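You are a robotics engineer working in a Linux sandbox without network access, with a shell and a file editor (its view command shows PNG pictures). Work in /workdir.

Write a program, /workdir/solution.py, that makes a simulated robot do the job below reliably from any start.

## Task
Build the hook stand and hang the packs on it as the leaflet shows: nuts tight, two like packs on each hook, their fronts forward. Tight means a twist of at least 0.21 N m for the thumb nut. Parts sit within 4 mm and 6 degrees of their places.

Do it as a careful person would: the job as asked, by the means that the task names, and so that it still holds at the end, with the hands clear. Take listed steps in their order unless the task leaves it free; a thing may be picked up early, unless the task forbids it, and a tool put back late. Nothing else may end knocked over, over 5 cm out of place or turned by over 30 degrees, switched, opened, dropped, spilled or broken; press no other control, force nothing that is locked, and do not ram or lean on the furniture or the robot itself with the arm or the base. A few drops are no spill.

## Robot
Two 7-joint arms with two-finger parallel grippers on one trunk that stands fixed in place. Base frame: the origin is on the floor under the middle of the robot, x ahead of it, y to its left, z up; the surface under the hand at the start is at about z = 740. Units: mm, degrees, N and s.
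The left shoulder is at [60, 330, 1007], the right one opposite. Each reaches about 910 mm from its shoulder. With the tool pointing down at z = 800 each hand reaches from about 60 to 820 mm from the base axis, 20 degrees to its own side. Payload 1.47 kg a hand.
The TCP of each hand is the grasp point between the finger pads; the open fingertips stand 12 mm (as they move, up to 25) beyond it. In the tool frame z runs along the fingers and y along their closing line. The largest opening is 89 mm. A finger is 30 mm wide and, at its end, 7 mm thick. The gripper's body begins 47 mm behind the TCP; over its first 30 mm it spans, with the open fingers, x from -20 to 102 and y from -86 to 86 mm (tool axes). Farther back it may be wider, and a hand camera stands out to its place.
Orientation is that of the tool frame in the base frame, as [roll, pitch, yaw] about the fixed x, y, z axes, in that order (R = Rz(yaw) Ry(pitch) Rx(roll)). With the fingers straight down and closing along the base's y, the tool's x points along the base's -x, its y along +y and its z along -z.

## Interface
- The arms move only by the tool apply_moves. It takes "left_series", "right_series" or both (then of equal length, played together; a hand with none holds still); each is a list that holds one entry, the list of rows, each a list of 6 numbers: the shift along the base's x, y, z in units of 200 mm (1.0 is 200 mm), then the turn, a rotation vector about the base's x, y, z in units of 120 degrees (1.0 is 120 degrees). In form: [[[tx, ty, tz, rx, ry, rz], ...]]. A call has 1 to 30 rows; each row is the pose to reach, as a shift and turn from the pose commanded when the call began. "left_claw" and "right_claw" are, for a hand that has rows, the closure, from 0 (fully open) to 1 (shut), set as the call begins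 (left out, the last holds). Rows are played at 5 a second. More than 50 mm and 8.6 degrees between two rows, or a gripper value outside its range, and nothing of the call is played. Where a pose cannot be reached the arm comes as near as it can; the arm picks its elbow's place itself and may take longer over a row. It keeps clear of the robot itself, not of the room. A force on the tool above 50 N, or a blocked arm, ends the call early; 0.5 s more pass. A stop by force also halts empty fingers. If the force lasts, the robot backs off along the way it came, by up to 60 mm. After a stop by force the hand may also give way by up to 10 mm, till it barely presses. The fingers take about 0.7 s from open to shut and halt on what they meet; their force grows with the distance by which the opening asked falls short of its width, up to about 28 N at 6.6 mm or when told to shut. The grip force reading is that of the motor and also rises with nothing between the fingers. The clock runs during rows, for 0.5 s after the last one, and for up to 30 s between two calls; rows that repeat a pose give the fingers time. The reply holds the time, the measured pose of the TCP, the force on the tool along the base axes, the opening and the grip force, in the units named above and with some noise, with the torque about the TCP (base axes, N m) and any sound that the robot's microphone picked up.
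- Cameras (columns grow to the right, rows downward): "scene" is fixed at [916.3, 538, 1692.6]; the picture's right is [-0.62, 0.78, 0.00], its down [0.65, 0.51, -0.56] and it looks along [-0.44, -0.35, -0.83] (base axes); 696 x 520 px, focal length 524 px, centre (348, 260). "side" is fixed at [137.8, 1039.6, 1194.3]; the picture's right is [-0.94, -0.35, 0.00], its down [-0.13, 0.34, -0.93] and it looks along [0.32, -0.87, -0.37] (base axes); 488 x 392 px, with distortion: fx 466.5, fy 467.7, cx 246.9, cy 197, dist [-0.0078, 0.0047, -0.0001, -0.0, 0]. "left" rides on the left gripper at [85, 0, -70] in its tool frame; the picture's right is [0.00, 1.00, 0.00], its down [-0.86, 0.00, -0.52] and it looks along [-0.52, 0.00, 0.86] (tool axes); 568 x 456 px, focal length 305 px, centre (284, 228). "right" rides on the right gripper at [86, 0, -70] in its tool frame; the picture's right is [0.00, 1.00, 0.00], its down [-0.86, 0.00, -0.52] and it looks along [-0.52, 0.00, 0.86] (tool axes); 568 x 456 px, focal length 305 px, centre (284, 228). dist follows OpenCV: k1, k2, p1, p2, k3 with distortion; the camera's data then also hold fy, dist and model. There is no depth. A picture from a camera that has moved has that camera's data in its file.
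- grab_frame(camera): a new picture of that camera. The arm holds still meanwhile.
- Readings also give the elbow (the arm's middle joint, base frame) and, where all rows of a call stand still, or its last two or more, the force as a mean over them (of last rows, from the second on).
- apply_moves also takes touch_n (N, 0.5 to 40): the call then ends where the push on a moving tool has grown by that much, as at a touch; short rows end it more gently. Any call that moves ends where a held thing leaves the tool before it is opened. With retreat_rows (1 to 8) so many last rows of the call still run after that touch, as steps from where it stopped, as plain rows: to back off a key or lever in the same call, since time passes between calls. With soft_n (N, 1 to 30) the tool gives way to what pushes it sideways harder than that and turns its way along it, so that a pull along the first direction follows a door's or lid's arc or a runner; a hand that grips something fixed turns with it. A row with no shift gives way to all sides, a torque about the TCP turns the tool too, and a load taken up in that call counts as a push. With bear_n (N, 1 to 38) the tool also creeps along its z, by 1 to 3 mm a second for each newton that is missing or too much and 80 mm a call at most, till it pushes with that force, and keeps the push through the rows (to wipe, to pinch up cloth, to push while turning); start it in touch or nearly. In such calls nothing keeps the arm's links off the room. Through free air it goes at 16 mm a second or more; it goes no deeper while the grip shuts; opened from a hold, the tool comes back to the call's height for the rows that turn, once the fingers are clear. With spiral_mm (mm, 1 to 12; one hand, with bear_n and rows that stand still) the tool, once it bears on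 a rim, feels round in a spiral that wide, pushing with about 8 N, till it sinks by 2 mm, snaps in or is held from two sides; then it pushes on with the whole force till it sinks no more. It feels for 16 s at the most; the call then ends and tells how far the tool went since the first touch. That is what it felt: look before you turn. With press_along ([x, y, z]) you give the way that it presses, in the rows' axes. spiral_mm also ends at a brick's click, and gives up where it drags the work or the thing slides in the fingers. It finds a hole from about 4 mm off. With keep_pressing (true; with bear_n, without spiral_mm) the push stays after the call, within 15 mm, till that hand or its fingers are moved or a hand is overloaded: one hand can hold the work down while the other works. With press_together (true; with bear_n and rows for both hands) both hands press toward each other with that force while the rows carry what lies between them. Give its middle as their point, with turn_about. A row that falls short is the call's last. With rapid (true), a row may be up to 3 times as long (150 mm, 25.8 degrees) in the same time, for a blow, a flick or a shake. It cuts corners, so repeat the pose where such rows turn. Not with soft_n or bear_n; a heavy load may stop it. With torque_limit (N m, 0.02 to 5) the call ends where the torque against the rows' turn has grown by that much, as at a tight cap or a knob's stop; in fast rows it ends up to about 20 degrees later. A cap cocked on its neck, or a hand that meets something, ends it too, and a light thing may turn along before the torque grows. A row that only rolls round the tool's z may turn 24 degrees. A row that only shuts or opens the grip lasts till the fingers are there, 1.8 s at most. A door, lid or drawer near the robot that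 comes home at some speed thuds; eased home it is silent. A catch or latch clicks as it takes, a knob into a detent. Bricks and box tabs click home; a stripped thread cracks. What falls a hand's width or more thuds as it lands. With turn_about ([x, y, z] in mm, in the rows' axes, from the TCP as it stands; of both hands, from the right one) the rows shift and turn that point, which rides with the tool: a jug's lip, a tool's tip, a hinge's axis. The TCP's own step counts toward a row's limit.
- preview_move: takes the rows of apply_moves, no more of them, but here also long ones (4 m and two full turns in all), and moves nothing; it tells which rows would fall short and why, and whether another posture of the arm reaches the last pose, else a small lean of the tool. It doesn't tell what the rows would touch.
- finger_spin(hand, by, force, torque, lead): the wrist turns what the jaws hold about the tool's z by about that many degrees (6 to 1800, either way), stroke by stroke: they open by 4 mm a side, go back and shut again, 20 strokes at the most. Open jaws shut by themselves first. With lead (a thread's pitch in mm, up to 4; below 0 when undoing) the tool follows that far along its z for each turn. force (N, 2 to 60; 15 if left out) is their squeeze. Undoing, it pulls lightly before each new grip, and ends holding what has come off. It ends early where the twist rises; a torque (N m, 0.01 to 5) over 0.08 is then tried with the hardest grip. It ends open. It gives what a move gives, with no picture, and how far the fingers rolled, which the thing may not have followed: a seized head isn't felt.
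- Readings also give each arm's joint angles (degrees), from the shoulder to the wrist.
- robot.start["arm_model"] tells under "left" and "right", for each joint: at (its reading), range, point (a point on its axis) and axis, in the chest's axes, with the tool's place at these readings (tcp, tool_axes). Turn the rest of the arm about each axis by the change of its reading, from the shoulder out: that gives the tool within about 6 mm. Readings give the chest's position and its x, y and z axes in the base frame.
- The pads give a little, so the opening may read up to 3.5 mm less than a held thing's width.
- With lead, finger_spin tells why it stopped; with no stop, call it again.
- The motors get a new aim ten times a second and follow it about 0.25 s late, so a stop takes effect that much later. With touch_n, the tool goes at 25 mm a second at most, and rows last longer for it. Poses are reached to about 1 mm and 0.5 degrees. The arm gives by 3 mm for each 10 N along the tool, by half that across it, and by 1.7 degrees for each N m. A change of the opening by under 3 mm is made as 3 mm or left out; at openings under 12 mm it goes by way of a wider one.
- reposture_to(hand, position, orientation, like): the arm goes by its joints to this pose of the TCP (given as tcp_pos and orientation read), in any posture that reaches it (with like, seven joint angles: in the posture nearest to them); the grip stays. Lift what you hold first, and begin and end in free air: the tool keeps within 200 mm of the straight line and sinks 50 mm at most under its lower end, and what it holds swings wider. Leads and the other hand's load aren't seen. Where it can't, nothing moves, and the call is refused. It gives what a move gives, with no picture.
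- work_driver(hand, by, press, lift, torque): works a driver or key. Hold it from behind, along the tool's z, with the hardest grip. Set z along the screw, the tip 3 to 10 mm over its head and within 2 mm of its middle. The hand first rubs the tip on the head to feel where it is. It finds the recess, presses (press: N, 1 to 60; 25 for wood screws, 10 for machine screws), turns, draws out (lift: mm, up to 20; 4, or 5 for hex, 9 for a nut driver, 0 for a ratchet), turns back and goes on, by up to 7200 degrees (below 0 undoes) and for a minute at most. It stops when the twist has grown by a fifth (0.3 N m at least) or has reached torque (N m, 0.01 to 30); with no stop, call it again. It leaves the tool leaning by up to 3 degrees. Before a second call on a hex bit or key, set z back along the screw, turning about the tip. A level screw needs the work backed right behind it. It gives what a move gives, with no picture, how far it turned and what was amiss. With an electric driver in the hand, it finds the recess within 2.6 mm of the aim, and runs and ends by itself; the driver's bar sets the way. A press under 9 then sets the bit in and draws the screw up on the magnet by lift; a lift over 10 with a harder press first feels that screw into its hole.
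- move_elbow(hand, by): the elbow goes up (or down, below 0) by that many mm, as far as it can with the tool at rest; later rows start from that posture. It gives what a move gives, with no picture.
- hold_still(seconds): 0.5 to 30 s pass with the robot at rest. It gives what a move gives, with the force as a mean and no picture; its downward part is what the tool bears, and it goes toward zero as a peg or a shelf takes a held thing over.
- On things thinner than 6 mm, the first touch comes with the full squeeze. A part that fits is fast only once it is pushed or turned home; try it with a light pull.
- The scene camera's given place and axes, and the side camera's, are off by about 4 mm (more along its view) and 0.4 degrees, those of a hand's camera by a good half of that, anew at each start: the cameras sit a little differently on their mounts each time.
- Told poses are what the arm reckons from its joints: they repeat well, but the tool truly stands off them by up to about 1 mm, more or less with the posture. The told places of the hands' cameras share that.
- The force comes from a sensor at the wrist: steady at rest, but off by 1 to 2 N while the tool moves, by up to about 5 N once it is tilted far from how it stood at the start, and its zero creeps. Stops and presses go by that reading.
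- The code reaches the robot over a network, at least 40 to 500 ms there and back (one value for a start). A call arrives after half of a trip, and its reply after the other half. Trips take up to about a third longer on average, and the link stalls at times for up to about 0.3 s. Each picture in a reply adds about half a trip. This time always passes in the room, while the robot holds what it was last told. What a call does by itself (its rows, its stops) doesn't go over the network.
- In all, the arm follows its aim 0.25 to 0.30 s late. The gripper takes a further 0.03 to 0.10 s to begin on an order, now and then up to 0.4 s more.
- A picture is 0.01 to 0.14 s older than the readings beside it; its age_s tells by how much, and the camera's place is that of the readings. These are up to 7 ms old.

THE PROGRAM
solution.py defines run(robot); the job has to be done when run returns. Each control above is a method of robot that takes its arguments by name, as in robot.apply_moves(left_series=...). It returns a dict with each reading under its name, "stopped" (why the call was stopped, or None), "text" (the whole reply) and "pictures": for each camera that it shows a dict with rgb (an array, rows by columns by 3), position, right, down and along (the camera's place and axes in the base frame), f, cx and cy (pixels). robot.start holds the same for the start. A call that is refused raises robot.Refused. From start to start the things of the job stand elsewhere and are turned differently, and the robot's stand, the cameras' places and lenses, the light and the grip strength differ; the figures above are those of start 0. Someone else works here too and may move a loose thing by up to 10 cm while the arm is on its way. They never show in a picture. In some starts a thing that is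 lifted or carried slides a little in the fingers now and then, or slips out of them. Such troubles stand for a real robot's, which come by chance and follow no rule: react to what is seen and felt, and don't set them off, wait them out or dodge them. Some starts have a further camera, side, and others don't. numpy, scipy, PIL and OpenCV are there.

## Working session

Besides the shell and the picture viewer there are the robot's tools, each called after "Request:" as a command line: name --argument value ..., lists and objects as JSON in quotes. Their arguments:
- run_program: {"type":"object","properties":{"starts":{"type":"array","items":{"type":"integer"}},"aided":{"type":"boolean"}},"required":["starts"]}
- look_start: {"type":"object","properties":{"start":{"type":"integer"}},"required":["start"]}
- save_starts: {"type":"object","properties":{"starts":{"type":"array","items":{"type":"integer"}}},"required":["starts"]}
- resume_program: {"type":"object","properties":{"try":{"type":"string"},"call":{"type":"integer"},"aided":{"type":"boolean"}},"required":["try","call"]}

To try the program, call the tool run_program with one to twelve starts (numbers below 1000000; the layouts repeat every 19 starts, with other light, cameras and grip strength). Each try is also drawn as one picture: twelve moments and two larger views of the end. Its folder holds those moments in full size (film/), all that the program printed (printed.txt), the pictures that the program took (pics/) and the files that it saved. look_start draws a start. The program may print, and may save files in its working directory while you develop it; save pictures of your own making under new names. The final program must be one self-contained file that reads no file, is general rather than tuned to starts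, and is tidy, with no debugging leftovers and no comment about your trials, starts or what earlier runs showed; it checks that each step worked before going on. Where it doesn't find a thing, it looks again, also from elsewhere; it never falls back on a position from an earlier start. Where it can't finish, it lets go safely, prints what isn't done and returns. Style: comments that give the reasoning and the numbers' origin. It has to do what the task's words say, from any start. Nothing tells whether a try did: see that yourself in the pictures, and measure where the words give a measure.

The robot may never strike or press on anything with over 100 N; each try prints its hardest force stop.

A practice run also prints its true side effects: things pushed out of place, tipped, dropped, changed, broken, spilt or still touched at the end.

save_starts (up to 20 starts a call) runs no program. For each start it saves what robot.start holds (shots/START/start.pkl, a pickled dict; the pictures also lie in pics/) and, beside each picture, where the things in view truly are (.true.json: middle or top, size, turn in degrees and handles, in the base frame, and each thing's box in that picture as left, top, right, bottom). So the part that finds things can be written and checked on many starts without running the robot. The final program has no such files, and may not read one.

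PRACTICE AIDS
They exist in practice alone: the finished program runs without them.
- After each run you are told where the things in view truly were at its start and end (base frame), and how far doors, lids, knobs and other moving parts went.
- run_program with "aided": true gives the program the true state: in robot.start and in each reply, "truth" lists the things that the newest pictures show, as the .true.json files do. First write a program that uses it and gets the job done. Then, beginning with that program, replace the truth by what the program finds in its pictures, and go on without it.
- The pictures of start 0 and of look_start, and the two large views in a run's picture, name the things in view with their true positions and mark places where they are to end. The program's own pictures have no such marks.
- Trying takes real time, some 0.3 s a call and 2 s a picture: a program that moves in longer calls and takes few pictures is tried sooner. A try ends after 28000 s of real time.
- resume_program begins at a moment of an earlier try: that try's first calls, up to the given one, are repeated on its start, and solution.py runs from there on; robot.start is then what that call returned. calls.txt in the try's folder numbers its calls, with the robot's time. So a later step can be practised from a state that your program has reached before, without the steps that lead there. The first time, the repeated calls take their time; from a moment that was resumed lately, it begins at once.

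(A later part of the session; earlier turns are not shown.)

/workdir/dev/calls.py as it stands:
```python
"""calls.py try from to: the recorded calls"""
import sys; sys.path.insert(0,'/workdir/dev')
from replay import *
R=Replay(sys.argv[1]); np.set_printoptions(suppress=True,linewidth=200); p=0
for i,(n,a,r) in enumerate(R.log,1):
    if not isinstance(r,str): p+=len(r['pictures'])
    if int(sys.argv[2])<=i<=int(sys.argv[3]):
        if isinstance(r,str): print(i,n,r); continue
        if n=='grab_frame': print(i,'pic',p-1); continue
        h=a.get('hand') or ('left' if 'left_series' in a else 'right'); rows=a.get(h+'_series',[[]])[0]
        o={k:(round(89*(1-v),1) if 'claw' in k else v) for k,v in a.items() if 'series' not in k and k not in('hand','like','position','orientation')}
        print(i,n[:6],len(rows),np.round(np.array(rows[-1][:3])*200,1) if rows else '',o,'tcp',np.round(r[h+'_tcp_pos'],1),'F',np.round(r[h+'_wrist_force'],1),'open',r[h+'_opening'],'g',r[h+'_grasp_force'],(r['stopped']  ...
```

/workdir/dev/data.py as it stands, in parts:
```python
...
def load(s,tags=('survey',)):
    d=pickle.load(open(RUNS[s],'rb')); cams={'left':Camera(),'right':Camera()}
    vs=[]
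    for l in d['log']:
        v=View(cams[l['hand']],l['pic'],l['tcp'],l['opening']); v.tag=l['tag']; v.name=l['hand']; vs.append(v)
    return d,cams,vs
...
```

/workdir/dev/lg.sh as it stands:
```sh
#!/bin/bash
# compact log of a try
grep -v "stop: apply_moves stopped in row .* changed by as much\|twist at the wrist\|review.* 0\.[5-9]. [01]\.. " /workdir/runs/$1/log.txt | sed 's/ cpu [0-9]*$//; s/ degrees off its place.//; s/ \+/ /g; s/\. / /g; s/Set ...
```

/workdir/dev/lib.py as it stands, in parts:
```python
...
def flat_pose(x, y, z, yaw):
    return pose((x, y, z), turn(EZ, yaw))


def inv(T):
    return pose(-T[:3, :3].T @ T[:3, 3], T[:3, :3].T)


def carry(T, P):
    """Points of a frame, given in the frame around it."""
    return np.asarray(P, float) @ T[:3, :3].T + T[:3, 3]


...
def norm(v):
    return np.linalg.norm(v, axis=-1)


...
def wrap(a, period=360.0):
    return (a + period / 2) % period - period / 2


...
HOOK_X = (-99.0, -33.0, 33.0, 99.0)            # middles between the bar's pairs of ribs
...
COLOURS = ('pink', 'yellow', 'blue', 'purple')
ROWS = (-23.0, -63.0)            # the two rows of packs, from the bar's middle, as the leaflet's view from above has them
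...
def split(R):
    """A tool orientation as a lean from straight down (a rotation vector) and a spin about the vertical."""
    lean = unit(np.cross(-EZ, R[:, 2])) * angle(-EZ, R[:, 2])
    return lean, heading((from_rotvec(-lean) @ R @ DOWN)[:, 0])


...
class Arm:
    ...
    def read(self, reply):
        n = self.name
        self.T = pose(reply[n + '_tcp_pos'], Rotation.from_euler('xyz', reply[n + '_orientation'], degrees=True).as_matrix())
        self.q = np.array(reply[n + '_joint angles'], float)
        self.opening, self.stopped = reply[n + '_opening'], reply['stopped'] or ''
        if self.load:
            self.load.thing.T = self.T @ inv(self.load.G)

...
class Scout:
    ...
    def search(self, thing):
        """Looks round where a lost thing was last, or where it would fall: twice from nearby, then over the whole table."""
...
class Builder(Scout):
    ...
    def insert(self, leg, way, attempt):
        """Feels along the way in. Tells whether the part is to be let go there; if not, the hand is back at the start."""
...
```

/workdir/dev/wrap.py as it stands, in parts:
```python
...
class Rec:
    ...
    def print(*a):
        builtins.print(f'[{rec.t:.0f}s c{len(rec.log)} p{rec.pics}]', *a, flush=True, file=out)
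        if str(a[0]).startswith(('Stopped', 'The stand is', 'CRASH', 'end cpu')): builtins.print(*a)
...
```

```bash
cd /workdir; for s in 11 22 26; do echo == $s; bash dev/lg.sh 018_start$s; done
```

```text
== 11
[154s c67 p30] left post [555 350 748.] -> left post cost 0.1 tilts 0 0 G [ 0 0 123.]
[219s c83 p34] The left post sits 0.2 mm and 0.9
[225s c87 p36] left post [555 280 748.] -> right post cost 1.0 tilts 0 0 G [ 0 0 123.]
[243s c94 p38] in hand [ 0.1 0.2 -1.8] [-0 -0.1 0 ]
[258s c103 p40] The right post sits 0.6 mm and 1.3
[264s c107 p42] left bar [277 -85 740.] -> crossbar cost 2.0 tilts 0 0 G [ 0 0 28.]
[296s c123 p46] The crossbar sits 0.7 mm and 0.3
[304s c127 p48] left nut [ 594 -104 740.] -> left nut cost 1.3 tilts 0 0 G [ 0 0 29.]
[314s c132 p49] stop: apply_moves stopped in row 6 (left hand): the held thing left the tool; the commanded pose is now the 
[314s c132 p49] ! the nut slipped out of the fingers.
[314s c132 p49] The nut is not where it was.
[346s c146 p56] left nut [ 593 -101 741.] -> left nut cost 3.1 tilts 2 0 G [ 0 0 29.]
[534s c165 p60] The left nut sits 1.1 mm and 0.4
[534s c165 p60] left nut [466 373 748.] -> spot cost 2.9 tilts 3 0 G [ 0 0 29.]
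[556s c172 p62] in hand [0.2 0.1 1.7] [ 0 -0.4 0 ]
[585s c186 p66] The right post sits 1.3 mm and 2.7
[593s c190 p68] right nut [600 -49 740.] -> right nut cost 2.1 tilts 0 0 G [ 0 0 29.]
[608s c197 p70] in hand [-1.3 0.1 0.4] [ 0 5 -0.]
[779s c209 p72] The right nut sits 1.2 mm and 0.6
[785s c213 p74] The crossbar sits 1.3 mm and 0.8
[792s c217 p76] right hook [340 -14 740.] -> hook 1 cost 2.6 tilts 0 0 G [ 0 0 37.]
[829s c234 p80] The hook 1 sits 1.0 mm and 0.4
[836s c238 p82] right hook [294 138 740.] -> hook 2 cost 2.8 tilts 0 0 G [ 0 0 37.]
[878s c255 p86] The hook 2 sits 0.6 mm and 1.1
[884s c259 p88] right hook [576 57 740.] -> hook 3 cost 4.5 tilts 8 8 G [-2 0 37.]
[922s c276 p92] The hook 3 sits 0.9 mm and 0.4
[930s c280 p94] right hook [508 240 748.] -> hook 4 cost 4.5 tilts 8 8 G [ 2 0 37.]
[965s c297 p98] The hook 4 sits 0.7 mm and 0.6
[974s c301 p100] right pink pack [ 339 -512 739.] -> back pink pack cost 3.2 tilts 7 8 G [ 0 -11 82.]
[1024s c319 p104] The back pink pack sits 2.4 mm and 0.9
[1035s c323 p106] right yellow pack [ 358 -204 740.] -> back yellow pack cost 3.6 tilts 0 0 G [ 0 -9 82.]
[1076s c339 p110] The back yellow pack sits 1.9 mm and 0.7
[1085s c343 p112] right blue pack [ 312 -305 740.] -> back blue pack cost 3.1 tilts 0 0 G [ 0 -9 82.]
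[1108s c350 p114] in hand [ 1.1 0.1 -1.5] [ 0.1 -1.7 -0 ]
[1133s c360 p116] The back blue pack sits 2.6 mm and 1.0
[1142s c364 p118] right purple pack [ 610 -228 740.] -> back purple pack cost 3.6 tilts 0 0 G [ 0 -9 82.]
[1161s c371 p120] in hand [ 1.2 -0.1 -2.2] [-0 -1.9 0.1]
[1182s c380 p122] The back purple pack sits 3.6 mm and 1.4
[1202s c389 p126] The back purple pack sits 3.6 mm and 1.0
[1202s c389 p126] right purple pack [ 490 -137 793.] -> back purple pack cost 7.8 tilts 1 0 G [ 0 -9 82.]
[1228s c402 p129] The back purple pack sits 1.5 mm and 1.5
[1236s c406 p131] right pink pack [ 377 -411 740.] -> front pink pack cost 1.2 tilts 0 0 G [ 0 -5 82.]
[1273s c422 p135] The front pink pack sits 2.7 mm and 0.8
[1281s c426 p137] right yellow pack [ 530 -251 740.] -> front yellow pack cost 6.4 tilts 8 8 G [ 0 -3 82.]
[1306s c434 p139] in hand [ 1.4 -0.1 -2.2] [ 0 -0 -0.]
[1322s c442 p141] The front yellow pack sits 2.9 mm and 1.0
[1330s c446 p143] right blue pack [ 484 -340 740.] -> front blue pack cost 3.2 tilts 0 0 G [ 0 -5 82.]
[1374s c462 p147] The front blue pack sits 2.4 mm and 0.5
[1382s c466 p149] right purple pack [ 437 -464 740.] -> front purple pack cost 1.5 tilts 1 0 G [ 0 -5 82.]
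[1419s c481 p153] The front purple pack sits 3.0 mm and 0.8
[1448s c492 p157] The front purple pack sits 4.4 mm and 1.0
[1448s c492 p157] examine purple pack: moved 3.1 mm 1 deg, up [0 0.02 1 ]
[1448s c492 p157] right purple pack [ 449 -137 791.] -> front purple pack cost 5.3 tilts 1 0 G [ 0 -5 82.]
[1460s c497 p158] ! the fingers did not get hold of the purple pack.
[1467s c501 p160] The front purple pack sits 4.7 mm and 1.4
[1486s c510 p164] The front purple pack sits 5.7 mm and 1.0
[1486s c510 p164] right purple pack [ 449 -137 791.] -> front purple pack cost 10.5 tilts 1 0 G [ 0 -5 82.]
[1506s c516 p165] ! the fingers did not get hold of the purple pack.
[1512s c520 p167] The front purple pack sits 5.6 mm and 0.5
[1536s c529 p171] The front purple pack sits 6.0 mm and 1.1
[1536s c529 p171] right purple pack [ 449 -137 791.] -> front purple pack cost 12.3 tilts 24 22 G [ 0 -12 81.]
[1563s c541 p174] The front purple pack sits 3.3 mm and 1.2
[1580s c550 p178] The front purple pack sits 3.4 mm and 1.4
[1580s c550 p178] examine purple pack: moved 3.7 mm 1 deg, up [0.02 0.02 1 ]
[1580s c550 p178] right purple pack [ 445 -137 791.] -> front purple pack cost 11.8 tilts 24 22 G [ 0 -12 81.]
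[1610s c563 p181] The front purple pack sits 3.1 mm and 0.7
[1610s c563 p181] examine purple pack: moved 3.1 mm 1 deg, up [0 0.01 1 ]
[1631s c575 p187] The front blue pack sits 2.7 mm and 9.3
[1650s c585 p191] The front blue pack sits 3.2 mm and 10.2
[1650s c585 p191] examine blue pack: moved 1.6 mm 10 deg, up [-0.07 0.04 1 ]
[1656s c589 p193] The front yellow pack sits 2.0 mm and 6.7
[1674s c597 p197] The front yellow pack sits 1.9 mm and 7.3
[1674s c597 p197] examine yellow pack: moved 4.7 mm 7 deg, up [0.04 0.02 1 ]
[1684s c602 p199] The front pink pack sits 4.4 mm and 8.2
[1697s c610 p203] The front pink pack sits 4.8 mm and 8.7
[1697s c610 p203] examine pink pack: moved 2.2 mm 8 deg, up [0.04 0.02 1 ]
[1710s c615 p205] The back yellow pack sits 2.7 mm and 3.3
[1710s c615 p205] examine yellow pack: moved 3.6 mm 3 deg, up [0.04 0.02 1 ]
[1716s c619 p207] The hook 3 sits 1.5 mm and 3.3
[1724s c623 p209] The hook 1 sits 1.5 mm and 3.2
[1724s c623 p209] examine hook: moved 3.8 mm 3 deg, up [0.01 0.06 1 ]
[1730s c627 p211] The right nut sits 3.6 mm and 1.0
[1730s c627 p211] examine nut: moved 3.7 mm 1 deg, up [ 0.01 -0.01 1 ]
[1737s c631 p213] The left nut sits 2.0 mm and 0.6
[1737s c631 p213] examine nut: moved 4.0 mm 0 deg, up [ 0.01 -0.01 1 ]
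[1737s c631 p213] right pink pack [444 61 791.] -> front pink pack cost 7.8 tilts 2 0 G [ 0 -5 82.]
[1764s c644 p216] The front pink pack sits 2.7 mm and 1.9
[1764s c644 p216] right yellow pack [448 -5 791.] -> front yellow pack cost 8.9 tilts 2 0 G [ 0 -9 82.]
[1796s c656 p219] The front yellow pack sits 1.9 mm and 0.8
[1796s c656 p219] right blue pack [449 -66 791.] -> front blue pack cost 10.9 tilts 5 0 G [ 0 -5 84.]
[1824s c669 p222] The front blue pack sits 1.4 mm and 1.6
[1843s c678 p226] 
[1843s c678 p226] end
== 22
[147s c67 p30] left post [555 350 748.] -> left post cost 0.1 tilts 0 0 G [ 0 0 123.]
[180s c84 p34] The left post sits 0.9 mm and 0.3
[186s c88 p36] left post [554 280 748.] -> right post cost 0.3 tilts 0 0 G [ 0 0 123.]
[220s c105 p40] The right post sits 0.7 mm and 0.7
[226s c109 p42] left bar [318 -61 740.] -> crossbar cost 2.0 tilts 0 0 G [ 0 0 28.]
[256s c125 p46] The crossbar sits 0.8 mm and 0.9
[263s c129 p48] left nut [375 305 748.] -> left nut cost 3.0 tilts 5 0 G [ 0 0 29.]
[446s c149 p52] The left nut sits 1.2 mm and 0.5
[452s c153 p54] left nut [539 232 748.] -> right nut cost 10.0 tilts 3 0 G [ 0 0 29.]
[644s c173 p58] The right nut sits 1.0 mm and 0.4
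[651s c177 p60] left hook [280 66 740.] -> hook 1 cost 2.6 tilts 0 0 G [ 0 0 37.]
[686s c193 p64] The hook 1 sits 0.7 mm and 0.6
[694s c197 p66] left hook [312 217 748.] -> hook 2 cost 2.6 tilts 0 0 G [ 0 0 37.]
[731s c214 p70] The hook 2 sits 0.8 mm and 0.6
[738s c218 p72] left hook [558 413 739.] -> hook 3 cost 2.9 tilts 1 0 G [ 0 0 37.]
[775s c235 p76] The hook 3 sits 1.8 mm and 0.3
[782s c239 p78] left hook [568 15 740.] -> hook 4 cost 2.9 tilts 0 0 G [ 0 0 37.]
[789s c241 p79] ! the hook or a neighbour has moved.
[796s c246 p81] The hook is not where it was.
[796s c246 p81] ! the hook has to be sought.
[823s c256 p86] left hook [530 56 740.] -> spot cost 9.4 tilts 15 15 G [ 0 -11 42.]
[861s c272 p90] left hook [572 40 739.] -> hook 4 cost 3.1 tilts 1 0 G [ 0 0 37.]
[897s c289 p94] The hook 4 sits 0.7 mm and 0.6
[915s c294 p96] The hook 1 sits 0.5 mm and 0.7
[924s c298 p98] right pink pack [ 491 -334 740.] -> back pink pack cost 3.7 tilts 8 8 G [ 0 -11 82.]
[968s c315 p102] The back pink pack sits 1.4 mm and 0.9
[979s c321 p104] The hook 2 sits 0.9 mm and 0.3
[988s c325 p106] right yellow pack [563 -63 740.] -> back yellow pack cost 2.8 tilts 0 0 G [ 0 -9 82.]
[1006s c332 p108] in hand [-0.5 0.1 -3.7] [-0 3.4 0 ]
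[1032s c342 p110] The back yellow pack sits 1.6 mm and 0.9
[1039s c346 p112] The hook 3 sits 1.5 mm and 0.6
[1047s c350 p114] right blue pack [ 453 -437 740.] -> back blue pack cost 3.4 tilts 0 0 G [ 0 -9 82.]
[1075s c358 p116] ! the blue pack is not seen in the fingers as it was taken.
[1078s c359 p116] stop: apply_moves stopped in row 1 (right hand): the held thing left the tool; the commanded pose is now the
[1078s c359 p116] ! the blue pack slipped out of the fingers.
[1078s c359 p116] The blue pack is not where it was.
[1127s c373 p123] right blue pack [371 -93 747.] -> back blue pack cost 4.8 tilts 8 8 G [ 0 -11 82.]
[1140s c380 p125] in hand [ 1.1 -0.1 -8.2] [-0 2.1 0 ]
[1168s c392 p128] The back blue pack sits 1.8 mm and 1.2
[1176s c396 p130] The hook 4 sits 0.6 mm and 0.8
[1183s c400 p132] right purple pack [ 599 -128 739.] -> back purple pack cost 4.8 tilts 0 0 G [ 0 -9 82.]
[1209s c408 p134] in hand [ 0.9 0 -5.6] [ 0 0.9 -0 ]
[1229s c417 p136] The back purple pack sits 2.7 mm and 1.3
[1237s c421 p138] right pink pack [ 556 -397 740.] -> front pink pack cost 0.7 tilts 0 0 G [ 0 -5 77.]
[1281s c438 p142] The front pink pack sits 1.7 mm and 0.9
[1290s c442 p144] right yellow pack [ 605 -473 740.] -> front yellow pack cost 1.5 tilts 0 0 G [ 0 -5 82.]
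[1307s c448 p145] stop: apply_moves stopped in row 10 (right hand): the held thing left the tool; the commanded pose is now th
[1307s c448 p145] ! the yellow pack slipped out of the fingers.
[1307s c448 p145] The yellow pack is not where it was.
[1327s c459 p150] right yellow pack [ 634 -369 740.] -> front yellow pack cost 2.1 tilts 0 0 G [ 0 -5 82.]
[1365s c475 p154] The front yellow pack sits 2.2 mm and 1.3
[1365s c475 p154] right blue pack [ 261 -175 740.] -> front blue pack cost 4.6 tilts 8 8 G [ 0 -3 82.]
[1381s c482 p156] in hand [ 1.4 0.2 -2.2] [-0 -0.2 0.1]
[1409s c498 p160] The front blue pack sits 4.0 mm and 1.4
[1424s c507 p164] The front blue pack sits 4.2 mm and 1.5
[1424s c507 p164] examine blue pack: moved 3.7 mm 1 deg, up [-0.02 0.02 1 ]
[1424s c507 p164] right blue pack [414 -94 792.] -> front blue pack cost 5.0 tilts 1 0 G [ 0 -5 82.]
[1451s c520 p167] The front blue pack sits 3.1 mm and 1.0
[1475s c529 p171] The front blue pack sits 2.8 mm and 1.0
[1482s c533 p173] right purple pack [ 388 -312 739.] -> front purple pack cost 2.9 tilts 0 0 G [ 0 -5 82.]
[1522s c549 p177] The front purple pack sits 3.5 mm and 1.4
[1547s c560 p181] The front purple pack sits 4.4 mm and 1.3
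[1547s c560 p181] right purple pack [ 410 -159 791.] -> front purple pack cost 8.6 tilts 1 0 G [ 0 -5 82.]
[1561s c565 p182] ! the fingers did not get hold of the purple pack.
[1568s c569 p184] The front purple pack sits 4.7 mm and 3.3
[1586s c578 p188] The front purple pack sits 5.0 mm and 3.6
[1586s c578 p188] right purple pack [ 410 -160 792.] -> front purple pack cost 13.5 tilts 2 0 G [ 0 -5 82.]
[1616s c591 p191] The front purple pack sits 2.1 mm and 1.4
[1641s c604 p197] The front blue pack sits 3.4 mm and 10.1
[1655s c612 p201] The front blue pack sits 3.3 mm and 10.4
[1655s c612 p201] examine blue pack: moved 1.3 mm 10 deg, up [-0.01 0.02 1 ]
[1662s c616 p203] The front yellow pack sits 2.3 mm and 4.7
[1662s c616 p203] right blue pack [413 -93 792.] -> spot cost 13.7 tilts 14 15 G [-25 0 84.]
[1692s c622 p204] stop: apply_moves stopped in row 18 (right hand): the held thing left the tool; the commanded pose is now th
[1692s c622 p204] ! the blue pack slipped out of the fingers.
[1692s c622 p204] The blue pack is not where it was.
[1716s c632 p209] right blue pack [ 295 -221 740.] -> front blue pack cost 1.6 tilts 0 0 G [ 0 -5 82.]
[1747s c647 p213] The front blue pack sits 2.2 mm and 1.2
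[1768s c657 p217] 
[1768s c657 p217] end
== 26
[185s c67 p30] left post [655 300 748.] -> left post cost 0.1 tilts 0 0 G [ 0 0 123.]
[219s c84 p34] The left post sits 0.3 mm and 1.2
[231s c88 p36] left post [655 230 748.] -> right post cost 8.4 tilts 23 22 G [ 0 5 122.]
[273s c106 p40] The right post sits 0.6 mm and 1.3
[279s c110 p42] left bar [408 -92 740.] -> crossbar cost 2.1 tilts 0 0 G [ 0 0 28.]
[310s c126 p46] The crossbar sits 0.9 mm and 0.1
[317s c130 p48] left nut [564 255 748.] -> left nut cost 5.4 tilts 4 0 G [ 0 0 33.]
[505s c149 p52] The left nut sits 0.8 mm and 0.6
[512s c153 p54] left nut [665 107 740.] -> spot cost 6.9 tilts 2 0 G [ 0 0 35.]
[534s c161 p56] in hand [ 0.1 -0.1 1.5] [-0 -0.2 0 ]
[564s c175 p60] The right post sits 0.7 mm and 1.8
[570s c179 p62] right nut [ 419 -140 740.] -> right nut cost 3.1 tilts 3 0 G [ 0 0 29.]
[757s c199 p66] The right nut sits 1.1 mm and 0.6
[766s c203 p68] The crossbar sits 1.5 mm and 1.0
[776s c207 p70] right hook [447 212 748.] -> hook 1 cost 2.9 tilts 0 0 G [ 0 0 37.]
[815s c224 p74] The hook 1 sits 0.3 mm and 0.3
[825s c228 p76] right hook [730 63 740.] -> hook 2 cost 10.0 tilts 23 23 G [ 6 0 36.]
[867s c245 p80] The hook 2 sits 1.2 mm and 0.5
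[884s c250 p82] The crossbar sits 1.2 mm and 0.3
[894s c254 p84] left hook [689 359 740.] -> hook 3 cost 4.5 tilts 7 8 G [-2 0 37.]
[950s c278 p90] The hook 3 sits 1.4 mm and 0.7
[960s c282 p92] left hook [699 266 740.] -> hook 4 cost 13.4 tilts 15 15 G [-7 0 49.]
[987s c290 p94] in hand [ 3 -0 -4.6] [-0 -0.1 0 ]
[1003s c298 p96] The hook 4 sits 0.6 mm and 0.4
[1019s c303 p98] right pink pack [ 503 -502 739.] -> back pink pack cost 3.4 tilts 0 0 G [ 0 -9 82.]
[1072s c322 p102] The back pink pack sits 1.5 mm and 0.9
[1081s c326 p104] right yellow pack [ 732 -265 739.] -> back yellow pack cost 2.5 tilts 0 0 G [ 0 -9 82.]
[1127s c344 p108] The back yellow pack sits 2.6 mm and 1.2
[1135s c348 p110] The hook 3 sits 1.8 mm and 0.3
[1145s c352 p112] right blue pack [ 454 -413 740.] -> back blue pack cost 4.0 tilts 0 0 G [ 0 -9 82.]
[1188s c368 p116] The back blue pack sits 1.9 mm and 0.9
[1195s c372 p118] The hook 4 sits 0.9 mm and 0.6
[1203s c376 p120] right purple pack [ 606 -306 741.] -> back purple pack cost 4.1 tilts 0 0 G [ 0 -9 82.]
[1227s c384 p122] in hand [ 0.5 0.1 -4 ] [-0.1 1.6 0 ]
[1248s c393 p124] The back purple pack sits 2.4 mm and 1.2
[1254s c397 p126] right pink pack [ 522 -401 741.] -> front pink pack cost 0.3 tilts 0 0 G [ 0 -5 77.]
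[1290s c413 p130] The front pink pack sits 1.7 mm and 1.0
[1299s c417 p132] right yellow pack [ 718 -381 740.] -> front yellow pack cost 3.6 tilts 0 0 G [ 0 -5 82.]
[1339s c433 p136] The front yellow pack sits 1.7 mm and 1.0
[1348s c437 p138] right blue pack [711 -82 740.] -> front blue pack cost 4.0 tilts 0 0 G [ 0 -5 82.]
[1376s c445 p140] in hand [ 0.5 -0 -4.1] [-0.1 1.7 0 ]
[1392s c453 p142] The front blue pack sits 3.6 mm and 1.1
[1417s c464 p146] The front blue pack sits 3.4 mm and 1.1
[1417s c464 p146] examine blue pack: moved 3.1 mm 1 deg, up [0.01 0.02 1 ]
[1417s c464 p146] right blue pack [ 529 -113 792.] -> front blue pack cost 4.4 tilts 1 0 G [ 0 -5 82.]
[1443s c476 p149] The front blue pack sits 3.0 mm and 1.9
[1462s c485 p153] The front blue pack sits 3.1 mm and 1.9
[1462s c485 p153] examine blue pack: moved 3.0 mm 2 deg, up [0.03 0.02 1 ]
[1462s c485 p153] right blue pack [ 527 -113 792.] -> front blue pack cost 5.2 tilts 2 0 G [ 0 -5 82.]
[1487s c497 p156] The front blue pack sits 3.8 mm and 2.2
[1487s c497 p156] examine blue pack: moved 3.5 mm 2 deg, up [0.02 0.02 1 ]
[1495s c501 p158] right purple pack [ 715 -155 739.] -> front purple pack cost 2.7 tilts 0 0 G [ 0 -5 82.]
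[1535s c515 p161] ! the purple pack slipped out of the fingers.
[1535s c515 p161] The purple pack is not where it was.
[1572s c527 p166] right purple pack [ 506 -181 761.] -> spot cost 22.0 tilts 39 60 G [ 0 23 63.]
[1630s c544 p170] right purple pack [ 600 -379 739.] -> front purple pack cost 6.7 tilts 7 8 G [ 0 -7 82.]
[1658s c552 p172] in hand [-0.7 -0.1 -0.3] [-0 3.8 -0.1]
[1673s c560 p174] The front purple pack sits 3.5 mm and 1.0
[1696s c571 p178] The front purple pack sits 3.8 mm and 1.1
[1696s c571 p178] examine purple pack: moved 3.8 mm 1 deg, up [0 0.02 1 ]
[1696s c571 p178] right purple pack [ 534 -177 792.] -> front purple pack cost 12.4 tilts 23 23 G [ 0 -12 81.]
[1721s c583 p181] The front purple pack sits 2.5 mm and 1.1
[1742s c595 p187] The front yellow pack sits 2.2 mm and 3.3
[1748s c599 p189] The front pink pack sits 4.9 mm and 9.0
[1766s c607 p193] The front pink pack sits 3.4 mm and 8.9
[1766s c607 p193] examine pink pack: moved 6.2 mm 8 deg, up [-0.05 0.02 1 ]
[1766s c607 p193] right pink pack [518 23 797.] -> front pink pack cost 12.8 tilts 9 8 G [ 0 -11 82.]
[1802s c620 p196] The front pink pack sits 2.3 mm and 1.2
[1829s c630 p200] 
[1829s c630 p200] end
```

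View /workdir/runs/018_start26/film.png

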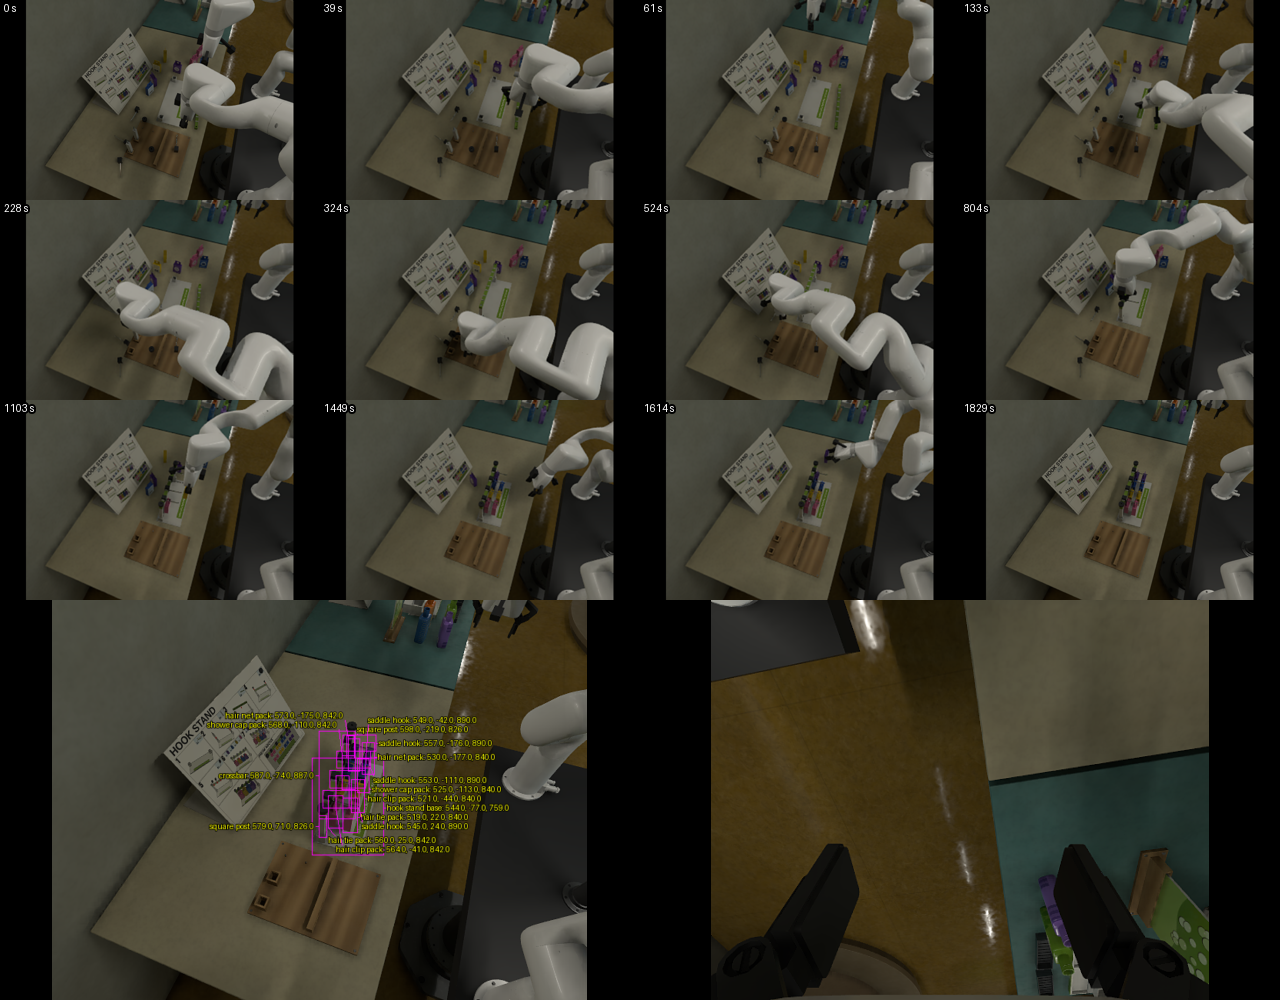

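```bash
cd /workdir; ls runs/018_start26 runs/018_start26/film start0 start0/pics | head -70; python3 -c "
import json;d=json.load(open('start0/pics/000_scene.true.json')) if __import__('os').path.exists('start0/pics/000_scene.true.json') else None
print(json.dumps(d)[:1500])"; ls shots | head -30
```

```text
runs/018_start26:
calls.txt
film
film.png
log.txt
pics
printed.txt
rec.pkl
solution.py

runs/018_start26/film:
00_0s.png
01_39s.png
02_61s.png
03_133s.png
04_228s.png
05_324s.png
06_524s.png
07_804s.png
08_1103s.png
09_1449s.png
10_1614s.png
11_1829s.png

start0:
pics

start0/pics:
000_left.json
000_left.png
000_right.json
000_right.png
000_scene.json
000_scene.png
000_side.json
000_side.png
null
0
1
10
11
12
13
14
15
16
17
18
2
3
4
5
6
7
8
9
```

View /workdir/start0/pics/000_scene.png

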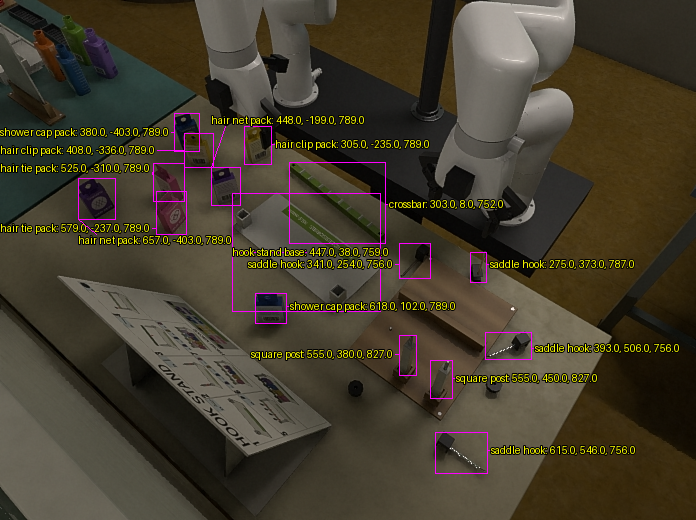

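```bash
cd /workdir; cat > dev/packtrace.py <<'EOF'
"""changes of hanging packs (and of the bar) in the truth, call by call"""
import sys,pickle; sys.path.insert(0,'/workdir/dev')
from lib import *
for name in sys.argv[1:]:
    d=pickle.load(open(f'/workdir/runs/{name}/rec.pkl','rb')); last={}; B=None; print(name)
    for i,(n,k,r) in enumerate(d['log'],1):
        if isinstance(r,str) or not r.get('truth'): continue
        tr=r['truth']; out=[]
        for t in tr:
            if 'base' in t['name']: B=flat_pose(*t['centre'][:2],740,t['yaw']); by=t['yaw']
        if B is None: continue
        for t in tr:
            p=carry(inv(B),t['centre'])-(0,45,0)
            if 'pack' in t['name'] and 90<p[2]<112 and -80<p[1]<0 and abs(p[0])<115:
                row=int(p[1]<-43); j=np.argmin(abs(np.array(HOOK_X)-p[0])); key='BF'[row]+str(j+1); v=np.array([p[0]-HOOK_X[j],p[1]-ROWS[row],wrap(t['yaw']-by),t['tilt']])
            elif 'crossbar' in t['name'] and p[2]>130: key='bar'; v=np.array([p[0],p[1],wrap(t['yaw']-by,180),t['tilt']])
            else: continue
            if key not in last or np.abs(v-last[key]).max()>1.9: last[key]=v; out.append(f"{key}({v[0]:.0f},{v[1]:.0f}|{v[2]:.0f},{v[3]:.0f})")
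        if out: print(' ',i,n[:5],' '.join(out))
EOF
python3 dev/packtrace.py 018_start11 018_start26 018_start22 | cut -c1-160
```

```text
018_start11
  113 apply bar(0,0|0,0)
  310 apply B1(-2,-2|0,0)
  311 apply B1(-2,2|0,0)
  331 apply B2(-1,0|-1,0)
  332 apply B2(-1,3|-1,0)
  333 apply B1(-3,3|-2,2)
  351 apply B3(-2,-2|0,2)
  352 apply B3(-2,1|0,2)
  353 apply B2(-4,4|-3,1) B3(-2,3|0,1)
  354 apply B2(-2,4|-3,4)
  372 apply B4(-2,-1|0,2)
  373 apply B4(-2,2|0,2)
  374 apply B3(-4,3|-2,1)
  375 apply B3(-2,3|-2,2)
  392 apply B3(-4,3|-2,1)
  393 apply B3(-1,2|-1,2)
  394 apply B4(-2,1|0,0)
  395 apply B3(-5,3|-3,4)
  396 apply B3(-2,2|-3,1)
  415 apply F1(-2,1|-1,0)
  416 apply bar(-1,-2|0,1) F1(-2,-1|-1,1) B1(-3,1|-2,3) B2(-2,2|-3,3) B3(-2,0|-3,1) B4(-1,-1|0,1)
  435 apply F2(-1,5|0,0)
  455 apply F3(-2,0|0,0)
  474 apply F4(-1,-0|-1,1)
  495 apply B1(-4,-1|-5,3) B2(-3,0|-5,3) F3(-29,2|7,47)
  497 apply F1(-4,-2|4,1) B1(-3,1|-2,3) B2(-3,2|-3,3) F2(-2,4|4,3) F3(-2,0|3,3)
  514 apply B1(-4,-1|-4,3) B2(-4,0|-5,3) F2(-30,-1|9,34) F3(-28,1|11,43)
  516 apply F1(-6,-3|8,2) B1(-3,1|-2,3) B2(-3,1|-2,3) F2(-4,1|7,1) F3(-1,0|6,2)
  517 apply F1(-3,-3|8,2) F2(-3,1|7,3)
  532 apply F3(-7,2|7,10)
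  533 apply F3(-4,1|7,6)
  534 apply F3(-2,0|7,3) F4(-2,-3|-1,0)
  554 apply F3(-4,1|7,6)
  555 apply F4(-1,-2|-1,2)
  556 apply F4(-1,-4|0,1)
  635 apply F2(-3,0|7,5)
  636 apply F1(-1,4|0,0)
  637 apply F1(-2,5|0,2) F2(-3,0|7,3)
  647 apply F3(-0,1|8,2)
  648 apply F1(-3,5|2,3) F3(-2,0|8,2)
  649 apply F2(-2,-1|0,0)
  650 apply F3(-0,1|8,2)
  651 apply F3(-2,0|8,3)
  660 apply F4(10,-3|-1,22)
  661 apply F3(-2,1|0,2) F4(-2,-3|0,3)
  662 apply F3(-3,3|0,1)
018_start26
  116 apply bar(1,0|0,0)
  312 apply B1(0,-1|-1,0)
  313 apply B1(0,1|-1,0)
  335 apply B2(0,-3|-1,0)
  336 apply B2(-1,0|-1,0)
  337 apply B1(-4,2|-3,1)
  338 apply B1(-1,2|-3,3)
  360 apply B3(1,-2|0,0)
  361 apply B3(1,-0|0,0)
  362 apply B2(-4,2|-2,2)
  363 apply B2(-2,2|-3,3)
  385 apply B4(1,-4|-1,1)
  386 apply B4(1,1|-1,1)
  406 apply F1(1,1|-1,0)
  426 apply F2(-0,-2|-1,1)
  446 apply F3(1,1|0,3)
  447 apply F3(1,-0|0,1)
  468 apply F2(-1,-3|0,3)
  469 apply F3(-0,-2|-1,0)
  470 apply F3(1,-2|-1,2)
  488 apply bar(0,-2|0,1) B1(-3,0|-6,3)
  489 apply F1(-9,-5|-7,14) B1(-2,1|-3,4) F2(-4,-4|-1,2)
  490 apply F1(-1,-2|-8,3) F3(1,-3|-1,0)
  491 apply F2(-3,-3|-1,4) F3(1,-2|0,2)
  511 apply bar(0,0|0,0)
  553 apply F4(-0,-3|-1,4)
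  554 apply F4(-0,0|-1,1)
  574 apply F3(-3,-1|0,6)
  575 apply bar(0,-2|0,1) F3(-1,-2|4,8)
  576 apply F3(3,-4|4,3) F4(-0,-3|-1,0)
  577 apply F3(1,-2|3,4)
  613 apply F1(0,-1|0,0)
  614 apply F1(-2,-0|0,2) F2(-2,-3|-1,2)
018_start22
  115 apply bar(1,0|0,0)
  307 apply B1(-0,-1|-1,0)
  308 apply B1(1,3|-1,0)
  333 apply B2(1,-3|0,2)
  334 apply B2(1,2|0,2)
  383 apply B3(2,-0|0,1)
  384 apply B3(2,3|0,1)
  409 apply B4(-1,-3|1,1)
  410 apply B4(-1,2|1,1)
  430 apply F1(-0,2|0,0)
  468 apply F2(2,0|0,0) B2(1,1|0,0)
  488 apply B3(2,1|0,1)
  491 apply F3(3,3|0,0)
  512 apply F2(2,0|1,3)
  513 apply F3(2,1|0,0)
  542 apply F4(0,1|0,0)
  563 apply B1(-0,1|-3,1) B2(-0,-1|-3,1) F3(-24,2|7,44)
  565 apply F1(-9,0|4,9) B1(1,3|-1,1) F2(-10,-2|5,11) B2(-0,1|0,1) F3(-3,2|1,6) F4(-1,2|3,1)
  566 apply F1(-2,1|4,1) F2(-4,-2|4,4) F3(1,2|1,1)
  567 grab_ F1(-0,1|4,3) F2(-0,-2|4,2)
  582 apply F3(-2,3|10,6)
  583 apply F3(-1,3|12,8)
  584 apply F3(1,2|11,4) F4(-1,-1|0,0)
  585 apply F4(0,-1|0,2)
  586 apply F3(1,2|10,1)
  619 apply B3(3,2|1,4)
  620 apply B3(1,2|1,1)
  640 apply F3(0,-0|0,0)
```

```bash
cd /workdir; python3 dev/calls.py 018_start11 492 498 | cut -c1-330; python3 dev/calls.py 018_start11 656 662 | cut -c1-330; python3 dev/calls.py 018_start26 486 491 | cut -c1-330; python3 dev/calls.py 018_start11 350 355 | cut -c1-330
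```

```text
492 pic 156
493 apply_ 13 [-20.8  81.3 -26.8] {'right_claw': 67.8} tcp [ 441.3 -136.9  928. ] F [1.3 0.7 0.4] open 67.7 g 0.1  
494 pic 157
495 apply_ 13 [  0.7   0.  -55.5] {'touch_n': 5} tcp [ 442.5 -137.4  877.7] F [ 0.6 -1.2  2.8] open 67.7 g 0.0 stopped in row 13 (right hand): the force on the tool change 
496 apply_ 2 [0. 0. 0.] {'right_claw': 67.8} tcp [ 442.8 -137.6  878.4] F [ 0.9 -1.3  2. ] open 67.7 g 0.0  
497 apply_ 7 [-1.  -0.4 55. ] {} tcp [ 441.7 -137.4  932.5] F [1.2 0.5 0.4] open 67.7 g 0.0  
498 apply_ 3 [-6.   0.3 -0.2] {'right_claw': 89.0} tcp [ 436.3 -137.1  932.6] F [1.2 0.6 0.2] open 88.8 g 0.0  
656 pic 218
657 apply_ 19 [  0.5 -84.8  -5.4] {'right_claw': 58.8} tcp [440.3 -77.9 928.9] F [1.1 0.6 0.7] open 58.7 g 0.0  
658 pic 219
659 apply_ 13 [  1.6   4.1 -55.2] {'touch_n': 5} tcp [441.4 -73.4 873.9] F [0.8 0.8 0.9] open 58.7 g 0.0  
660 apply_ 2 [0. 0. 0.] {'right_claw': 43.8} tcp [441.3 -73.4 874.2] F [0.8 0.6 1. ] open 50.8 g 27.3  
661 apply_ 7 [2.2 3.9 2. ] {'touch_n': 6} tcp [443.6 -69.5 875.5] F [1.  0.5 0.4] open 50.8 g 26.8  
662 apply_ 2 [0. 0. 0.] {'right_claw': 58.3} tcp [443.6 -69.5 875.7] F [0.9 0.5 0.4] open 57.8 g 0.0  
486 apply_ 18 [15.2 39.6  5. ] {'right_claw': 67.8} tcp [ 519.6 -110.2  928.3] F [ 0.  -0.1 -0.1] open 67.6 g 0.3  
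487 pic 153
488 apply_ 13 [  0.8  -1.3 -55.5] {'touch_n': 5} tcp [ 520.6 -111.8  872.9] F [-0.2 -1.6  0.6] open 67.6 g 0.0  
489 apply_ 2 [0. 0. 0.] {'right_claw': 43.8} tcp [ 520.8 -111.   873.4] F [ 0.2 -0.1  0. ] open 50.8 g 26.5  
490 apply_ 7 [-0.1 -0.5  4.3] {'touch_n': 6} tcp [ 520.7 -111.9  877.4] F [ 0.   0.  -0.5] open 50.8 g 27.1  
491 apply_ 2 [0. 0. 0.] {'right_claw': 63.8} tcp [ 520.7 -111.8  877.4] F [ 0.  -0.2  0. ] open 63.6 g 0.1  
350 pic 113
351 apply_ 30 [78.5 -0.8 -6.1] {'touch_n': 2.5} tcp [475.1 -70.4 879.5] F [ 0.8 -0.2 -0.4] open 50.8 g 26.7  
352 apply_ 4 [ 2.8 -0.  -3.6] {'touch_n': 2.5} tcp [478.3 -70.7 876. ] F [ 0.9  0.  -0.4] open 50.8 g 26.9  
353 apply_ 2 [0. 0. 0.] {'right_claw': 58.3} tcp [478.5 -70.6 876.3] F [ 0.8  0.  -0.2] open 57.8 g 0.2  
354 apply_ 4 [ 0.5 -0.1 15. ] {} tcp [478.7 -70.8 891.4] F [ 0.9 -0.1 -0.2] open 57.8 g 0.1  
355 apply_ 3 [ 1.2 -0.3 40. ] {} tcp [480.3 -71.2 931.1] F [ 1.1 -0.1 -0.2] open 57.8 g 0.0  
```

```bash
cd /workdir; python3 dev/packtrace.py 018_start55 | cut -c1-160; bash dev/lg.sh 018_start55 | tail -22; cat > /tmp/st.py <<'EOF'
import sys,pickle,glob,re; sys.path.insert(0,'/workdir/dev')
from lib import *
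rows=[]
for f in sorted(glob.glob('/workdir/runs/018_*')):
    d=pickle.load(open(f+'/rec.pkl','rb')); L=open(f+'/log.txt').read().splitlines(); seen=set(); inhand=None
    for l in L:
        if '->' in l: inhand=None; G=l.split(' G ')[1].split(' cpu')[0]; tl=l.split('tilts ')[1].split(' G')[0]
        if 'in hand' in l: inhand=l.split('in hand')[1]
        m=re.search(r'c(\d+) p\d+\] The (back|front) (\w+) pack sits ([\d.]+)',l)
        if m and m.group(2,3) not in seen:
            seen.add(m.group(2,3)); c=int(m.group(1)); j=COLOURS.index(m.group(3)); row=int(m.group(2)=='front')
            tr=[t for n,k,r in d['log'][c-4:c] if not isinstance(r,str) for t in r.get('truth') or []][::-1]
            b=[t for t in tr if 'base' in t['name']][0]; B=flat_pose(*b['centre'][:2],740,b['yaw'])
            loc=lambda t:carry(inv(B),t['centre'])-(HOOK_X[j],45,0)
            h=min((t for t in tr if 'saddle' in t['name']),key=lambda t:norm(loc(t)-(0,-36,150)))
            p=min((t for t in tr if 'pack' in t['name']),key=lambda t:norm(loc(t)-(0,ROWS[row],102)).round(-1))
            e=loc(p)-(0,ROWS[row],0); rows.append((row,e[1],e[1]-loc(h)[1]-36,inhand is not None))
            if abs(rows[-1][2])>2.6: print(f[-7:],m.group(2,3),e.round(1),'hook',loc(h).round(1),h['tilt'],'own',m.group(4),tl,G,inhand)
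rows=np.array(rows)
for r in (0,1):
    for s in (0,1): a=rows[(rows[:,0]==r)&(rows[:,3]==s)]; print(r,s,len(a),a[:,1:3].mean(0).round(1),a[:,1:3].std(0).round(1))
EOF
python3 /tmp/st.py
```

```text
018_start55
  113 apply bar(-1,0|0,0)
  136 finge bar(1,-0|0,0)
  318 apply B1(1,-3|0,0)
  319 apply B1(1,-1|0,0)
  340 apply B2(1,-2|0,0)
  341 apply B2(1,-0|0,0)
  342 apply B1(-2,-0|-1,1)
  343 apply B1(0,-0|-1,2)
  361 apply B3(1,-2|0,0)
  362 apply B3(0,1|0,0)
  363 apply B2(-3,1|-2,2)
  364 apply B2(0,1|-2,2)
  386 apply B4(3,-4|0,0)
  387 apply B4(3,-1|0,0)
  388 apply B4(2,0|0,2)
  389 apply B3(1,1|-1,2)
  411 apply F1(2,4|0,0)
  412 apply F1(1,5|0,2)
  434 apply F2(3,4|0,1)
  435 apply F1(-1,5|0,2) F2(1,5|0,2)
  436 apply F1(1,4|0,1)
  457 apply F3(3,3|0,0)
  458 apply F2(-1,5|-1,2)
  459 apply F2(1,5|-1,1)
  477 apply F4(3,-1|0,0)
  495 apply F3(-0,4|0,4)
  496 apply F3(2,3|2,4)
  498 apply F4(2,-1|1,2)
  516 apply F3(-2,4|2,11)
  517 apply F3(3,3|1,3)
  518 apply F4(4,-3|0,0)
  519 apply F3(-3,4|-3,5) F4(2,-2|1,2)
  520 apply F3(2,4|-3,1)
[1328s c399 p128] The hook 1 sits 0.8 mm and 2.0
[1337s c403 p130] right pink pack [ 458 -321 739.] -> front pink pack cost 0.5 tilts 0 0 G [ 0 -5 77.]
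[1375s c418 p134] The front pink pack sits 2.2 mm and 1.7
[1381s c422 p136] The hook 2 sits 0.5 mm and 2.2
[1389s c426 p138] right yellow pack [ 578 -180 739.] -> front yellow pack cost 2.1 tilts 1 0 G [ 0 -5 82.]
[1420s c441 p142] The front yellow pack sits 1.7 mm and 2.0
[1428s c445 p144] The hook 3 sits 0.9 mm and 2.2
[1437s c449 p146] right blue pack [ 542 -454 740.] -> front blue pack cost 1.7 tilts 0 0 G [ 0 -5 82.]
[1476s c465 p150] The front blue pack sits 1.6 mm and 1.2
[1484s c469 p152] right purple pack [ 298 -304 740.] -> front purple pack cost 3.4 tilts 8 8 G [ 0 -7 82.]
[1520s c484 p156] The front purple pack sits 3.2 mm and 1.5
[1538s c492 p160] The front purple pack sits 3.9 mm and 1.2
[1538s c492 p160] examine purple pack: moved 3.3 mm 1 deg, up [-0.01 0.02 1 ]
[1538s c492 p160] right purple pack [608 -87 791.] -> front purple pack cost 5.0 tilts 1 0 G [ 0 -5 82.]
[1565s c504 p163] The front purple pack sits 3.4 mm and 2.2
[1581s c512 p167] The front purple pack sits 3.8 mm and 2.7
[1581s c512 p167] examine purple pack: moved 3.6 mm 3 deg, up [-0.04 0.02 1 ]
[1581s c512 p167] right purple pack [606 -87 791.] -> front purple pack cost 5.5 tilts 3 0 G [ 0 -5 77.]
[1614s c525 p170] The front purple pack sits 3.7 mm and 2.1
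[1614s c525 p170] examine purple pack: moved 3.8 mm 2 deg, up [-0.03 0.01 1 ]
[1638s c534 p174] The stand is built and all packs hang on it.
[1638s c534 p174] end
start11 ('back', 'pink') [ -2.   3. 102.] hook [ -2. -36. 150.] 3 own 2.4 7 8 [  0. -11.  82.] None
start11 ('back', 'yellow') [ -1.   3. 102.] hook [ -1. -36. 150.] 3 own 1.9 0 0 [ 0. -9. 82.] None
start11 ('back', 'blue') [ -2.   3. 102.] hook [ -2. -36. 150.] 3 own 2.6 0 0 [ 0. -9. 82.]  [ 1.1  0.1 -1.5] [ 0.1 -1.7 -0. ]
start11 ('back', 'purple') [ -1.   3. 102.] hook [ -1. -37. 150.] 3 own 3.6 0 0 [ 0. -9. 82.]  [ 1.2 -0.1 -2.2] [-0.  -1.9  0.1]
start11 ('front', 'yellow') [ -1.   5. 100.] hook [ -1. -39. 150.] 4 own 2.9 8 8 [ 0. -3. 82.]  [ 1.4 -0.1 -2.2] [ 0. -0. -0.]
start11 ('front', 'blue') [ -2.   0. 100.] hook [ -2. -39. 150.] 4 own 2.4 0 0 [ 0. -5. 82.] None
start11 ('front', 'purple') [ -1.   1. 100.] hook [ -1. -40. 150.] 4 own 3.0 1 0 [ 0. -5. 82.] None
start22 ('back', 'purple') [ -0.2   3.2 102. ] hook [ -0.3 -35.8 150. ] 3 own 2.7 0 0 [ 0. -9. 82.]  [ 0.9  0.  -5.6] [ 0.   0.9 -0. ]
start22 ('front', 'blue') [  1.8   2.8 101. ] hook [  1.6 -36.2 150. ] 3 own 4.0 8 8 [ 0. -3. 82.]  [ 1.4  0.2 -2.2] [-0.  -0.2  0.1]
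start22 ('front', 'purple') [ -0.    2.2 101. ] hook [ -0.3 -36.8 150. ] 3 own 3.5 0 0 [ 0. -5. 82.] None
start25 ('front', 'pink') [ -0.3   1.8 101. ] hook [ -0.5 -37.2 150. ] 3 own 3.9 0 0 [ 0. -5. 77.]  [-0.6  0.2  0.4] [0.1 3.5 0. ]
start26 ('back', 'purple') [  0.9   1.1 102. ] hook [  0.7 -37.9 150. ] 3 own 2.4 0 0 [ 0. -9. 82.]  [ 0.5  0.1 -4. ] [-0.1  1.6  0. ]
start29 ('back', 'yellow') [  1.   3. 102.] hook [  2. -36. 150.] 3 own 1.0 0 0 [ 0. -9. 82.] None
_start4 ('back', 'yellow') [  0.   3. 102.] hook [  0. -36. 150.] 3 own 2.7 0 0 [ 0. -9. 82.]  [ 0.8  0.1 -1.4] [ 0.  -1.3 -0. ]
_start4 ('back', 'blue') [ -2.   3. 102.] hook [ -2. -36. 150.] 3 own 2.7 0 0 [ 0. -9. 82.]  [ 0.8 -0.1 -4.5] [-0.   1.2  0.1]
_start4 ('front', 'blue') [ -2.   5. 101.] hook [ -2. -36. 150.] 3 own 4.4 0 0 [ 0. -5. 82.]  [ 1.6  0.  -8.1] [-0.1 -0.1 -0. ]
_start4 ('front', 'purple') [ -1.   3. 101.] hook [ -1. -36. 150.] 3 own 2.9 7 8 [ 0. -3. 82.] None
start40 ('back', 'pink') [ -1.9   1.3 102. ] hook [ -1.8 -37.7 150. ] 3 own 2.7 0 0 [ 0. -9. 82.]  [ 1.   0.  -1.6] [ 0.1 -1.7  0. ]
start40 ('back', 'yellow') [  0.3   2.7 102. ] hook [  0.4 -36.3 150. ] 3 own 2.4 0 0 [ 0. -9. 82.]  [ 0.8 -0.  -1.7] [-0.  -1.3 -0. ]
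start55 ('front', 'pink') [  0.8   4.7 101. ] hook [  1.1 -36.3 150. ] 3 own 2.2 0 0 [ 0. -5. 77.] None
start55 ('front', 'yellow') [  1.7   3.5 101. ] hook [  1.1 -36.4 150. ] 3 own 1.7 1 0 [ 0. -5. 82.] None
start55 ('front', 'blue') [  1.8   4.4 101. ] hook [  1.2 -36.6 150. ] 3 own 1.6 0 0 [ 0. -5. 82.] None
0 0 31 [1.3 1.4] [1.1 1. ]
0 1 17 [2.2 2.4] [0.7 0.8]
1 0 39 [0.9 1.4] [1.4 1.5]
1 1 9 [1.8 2.9] [2.  2.2]
```

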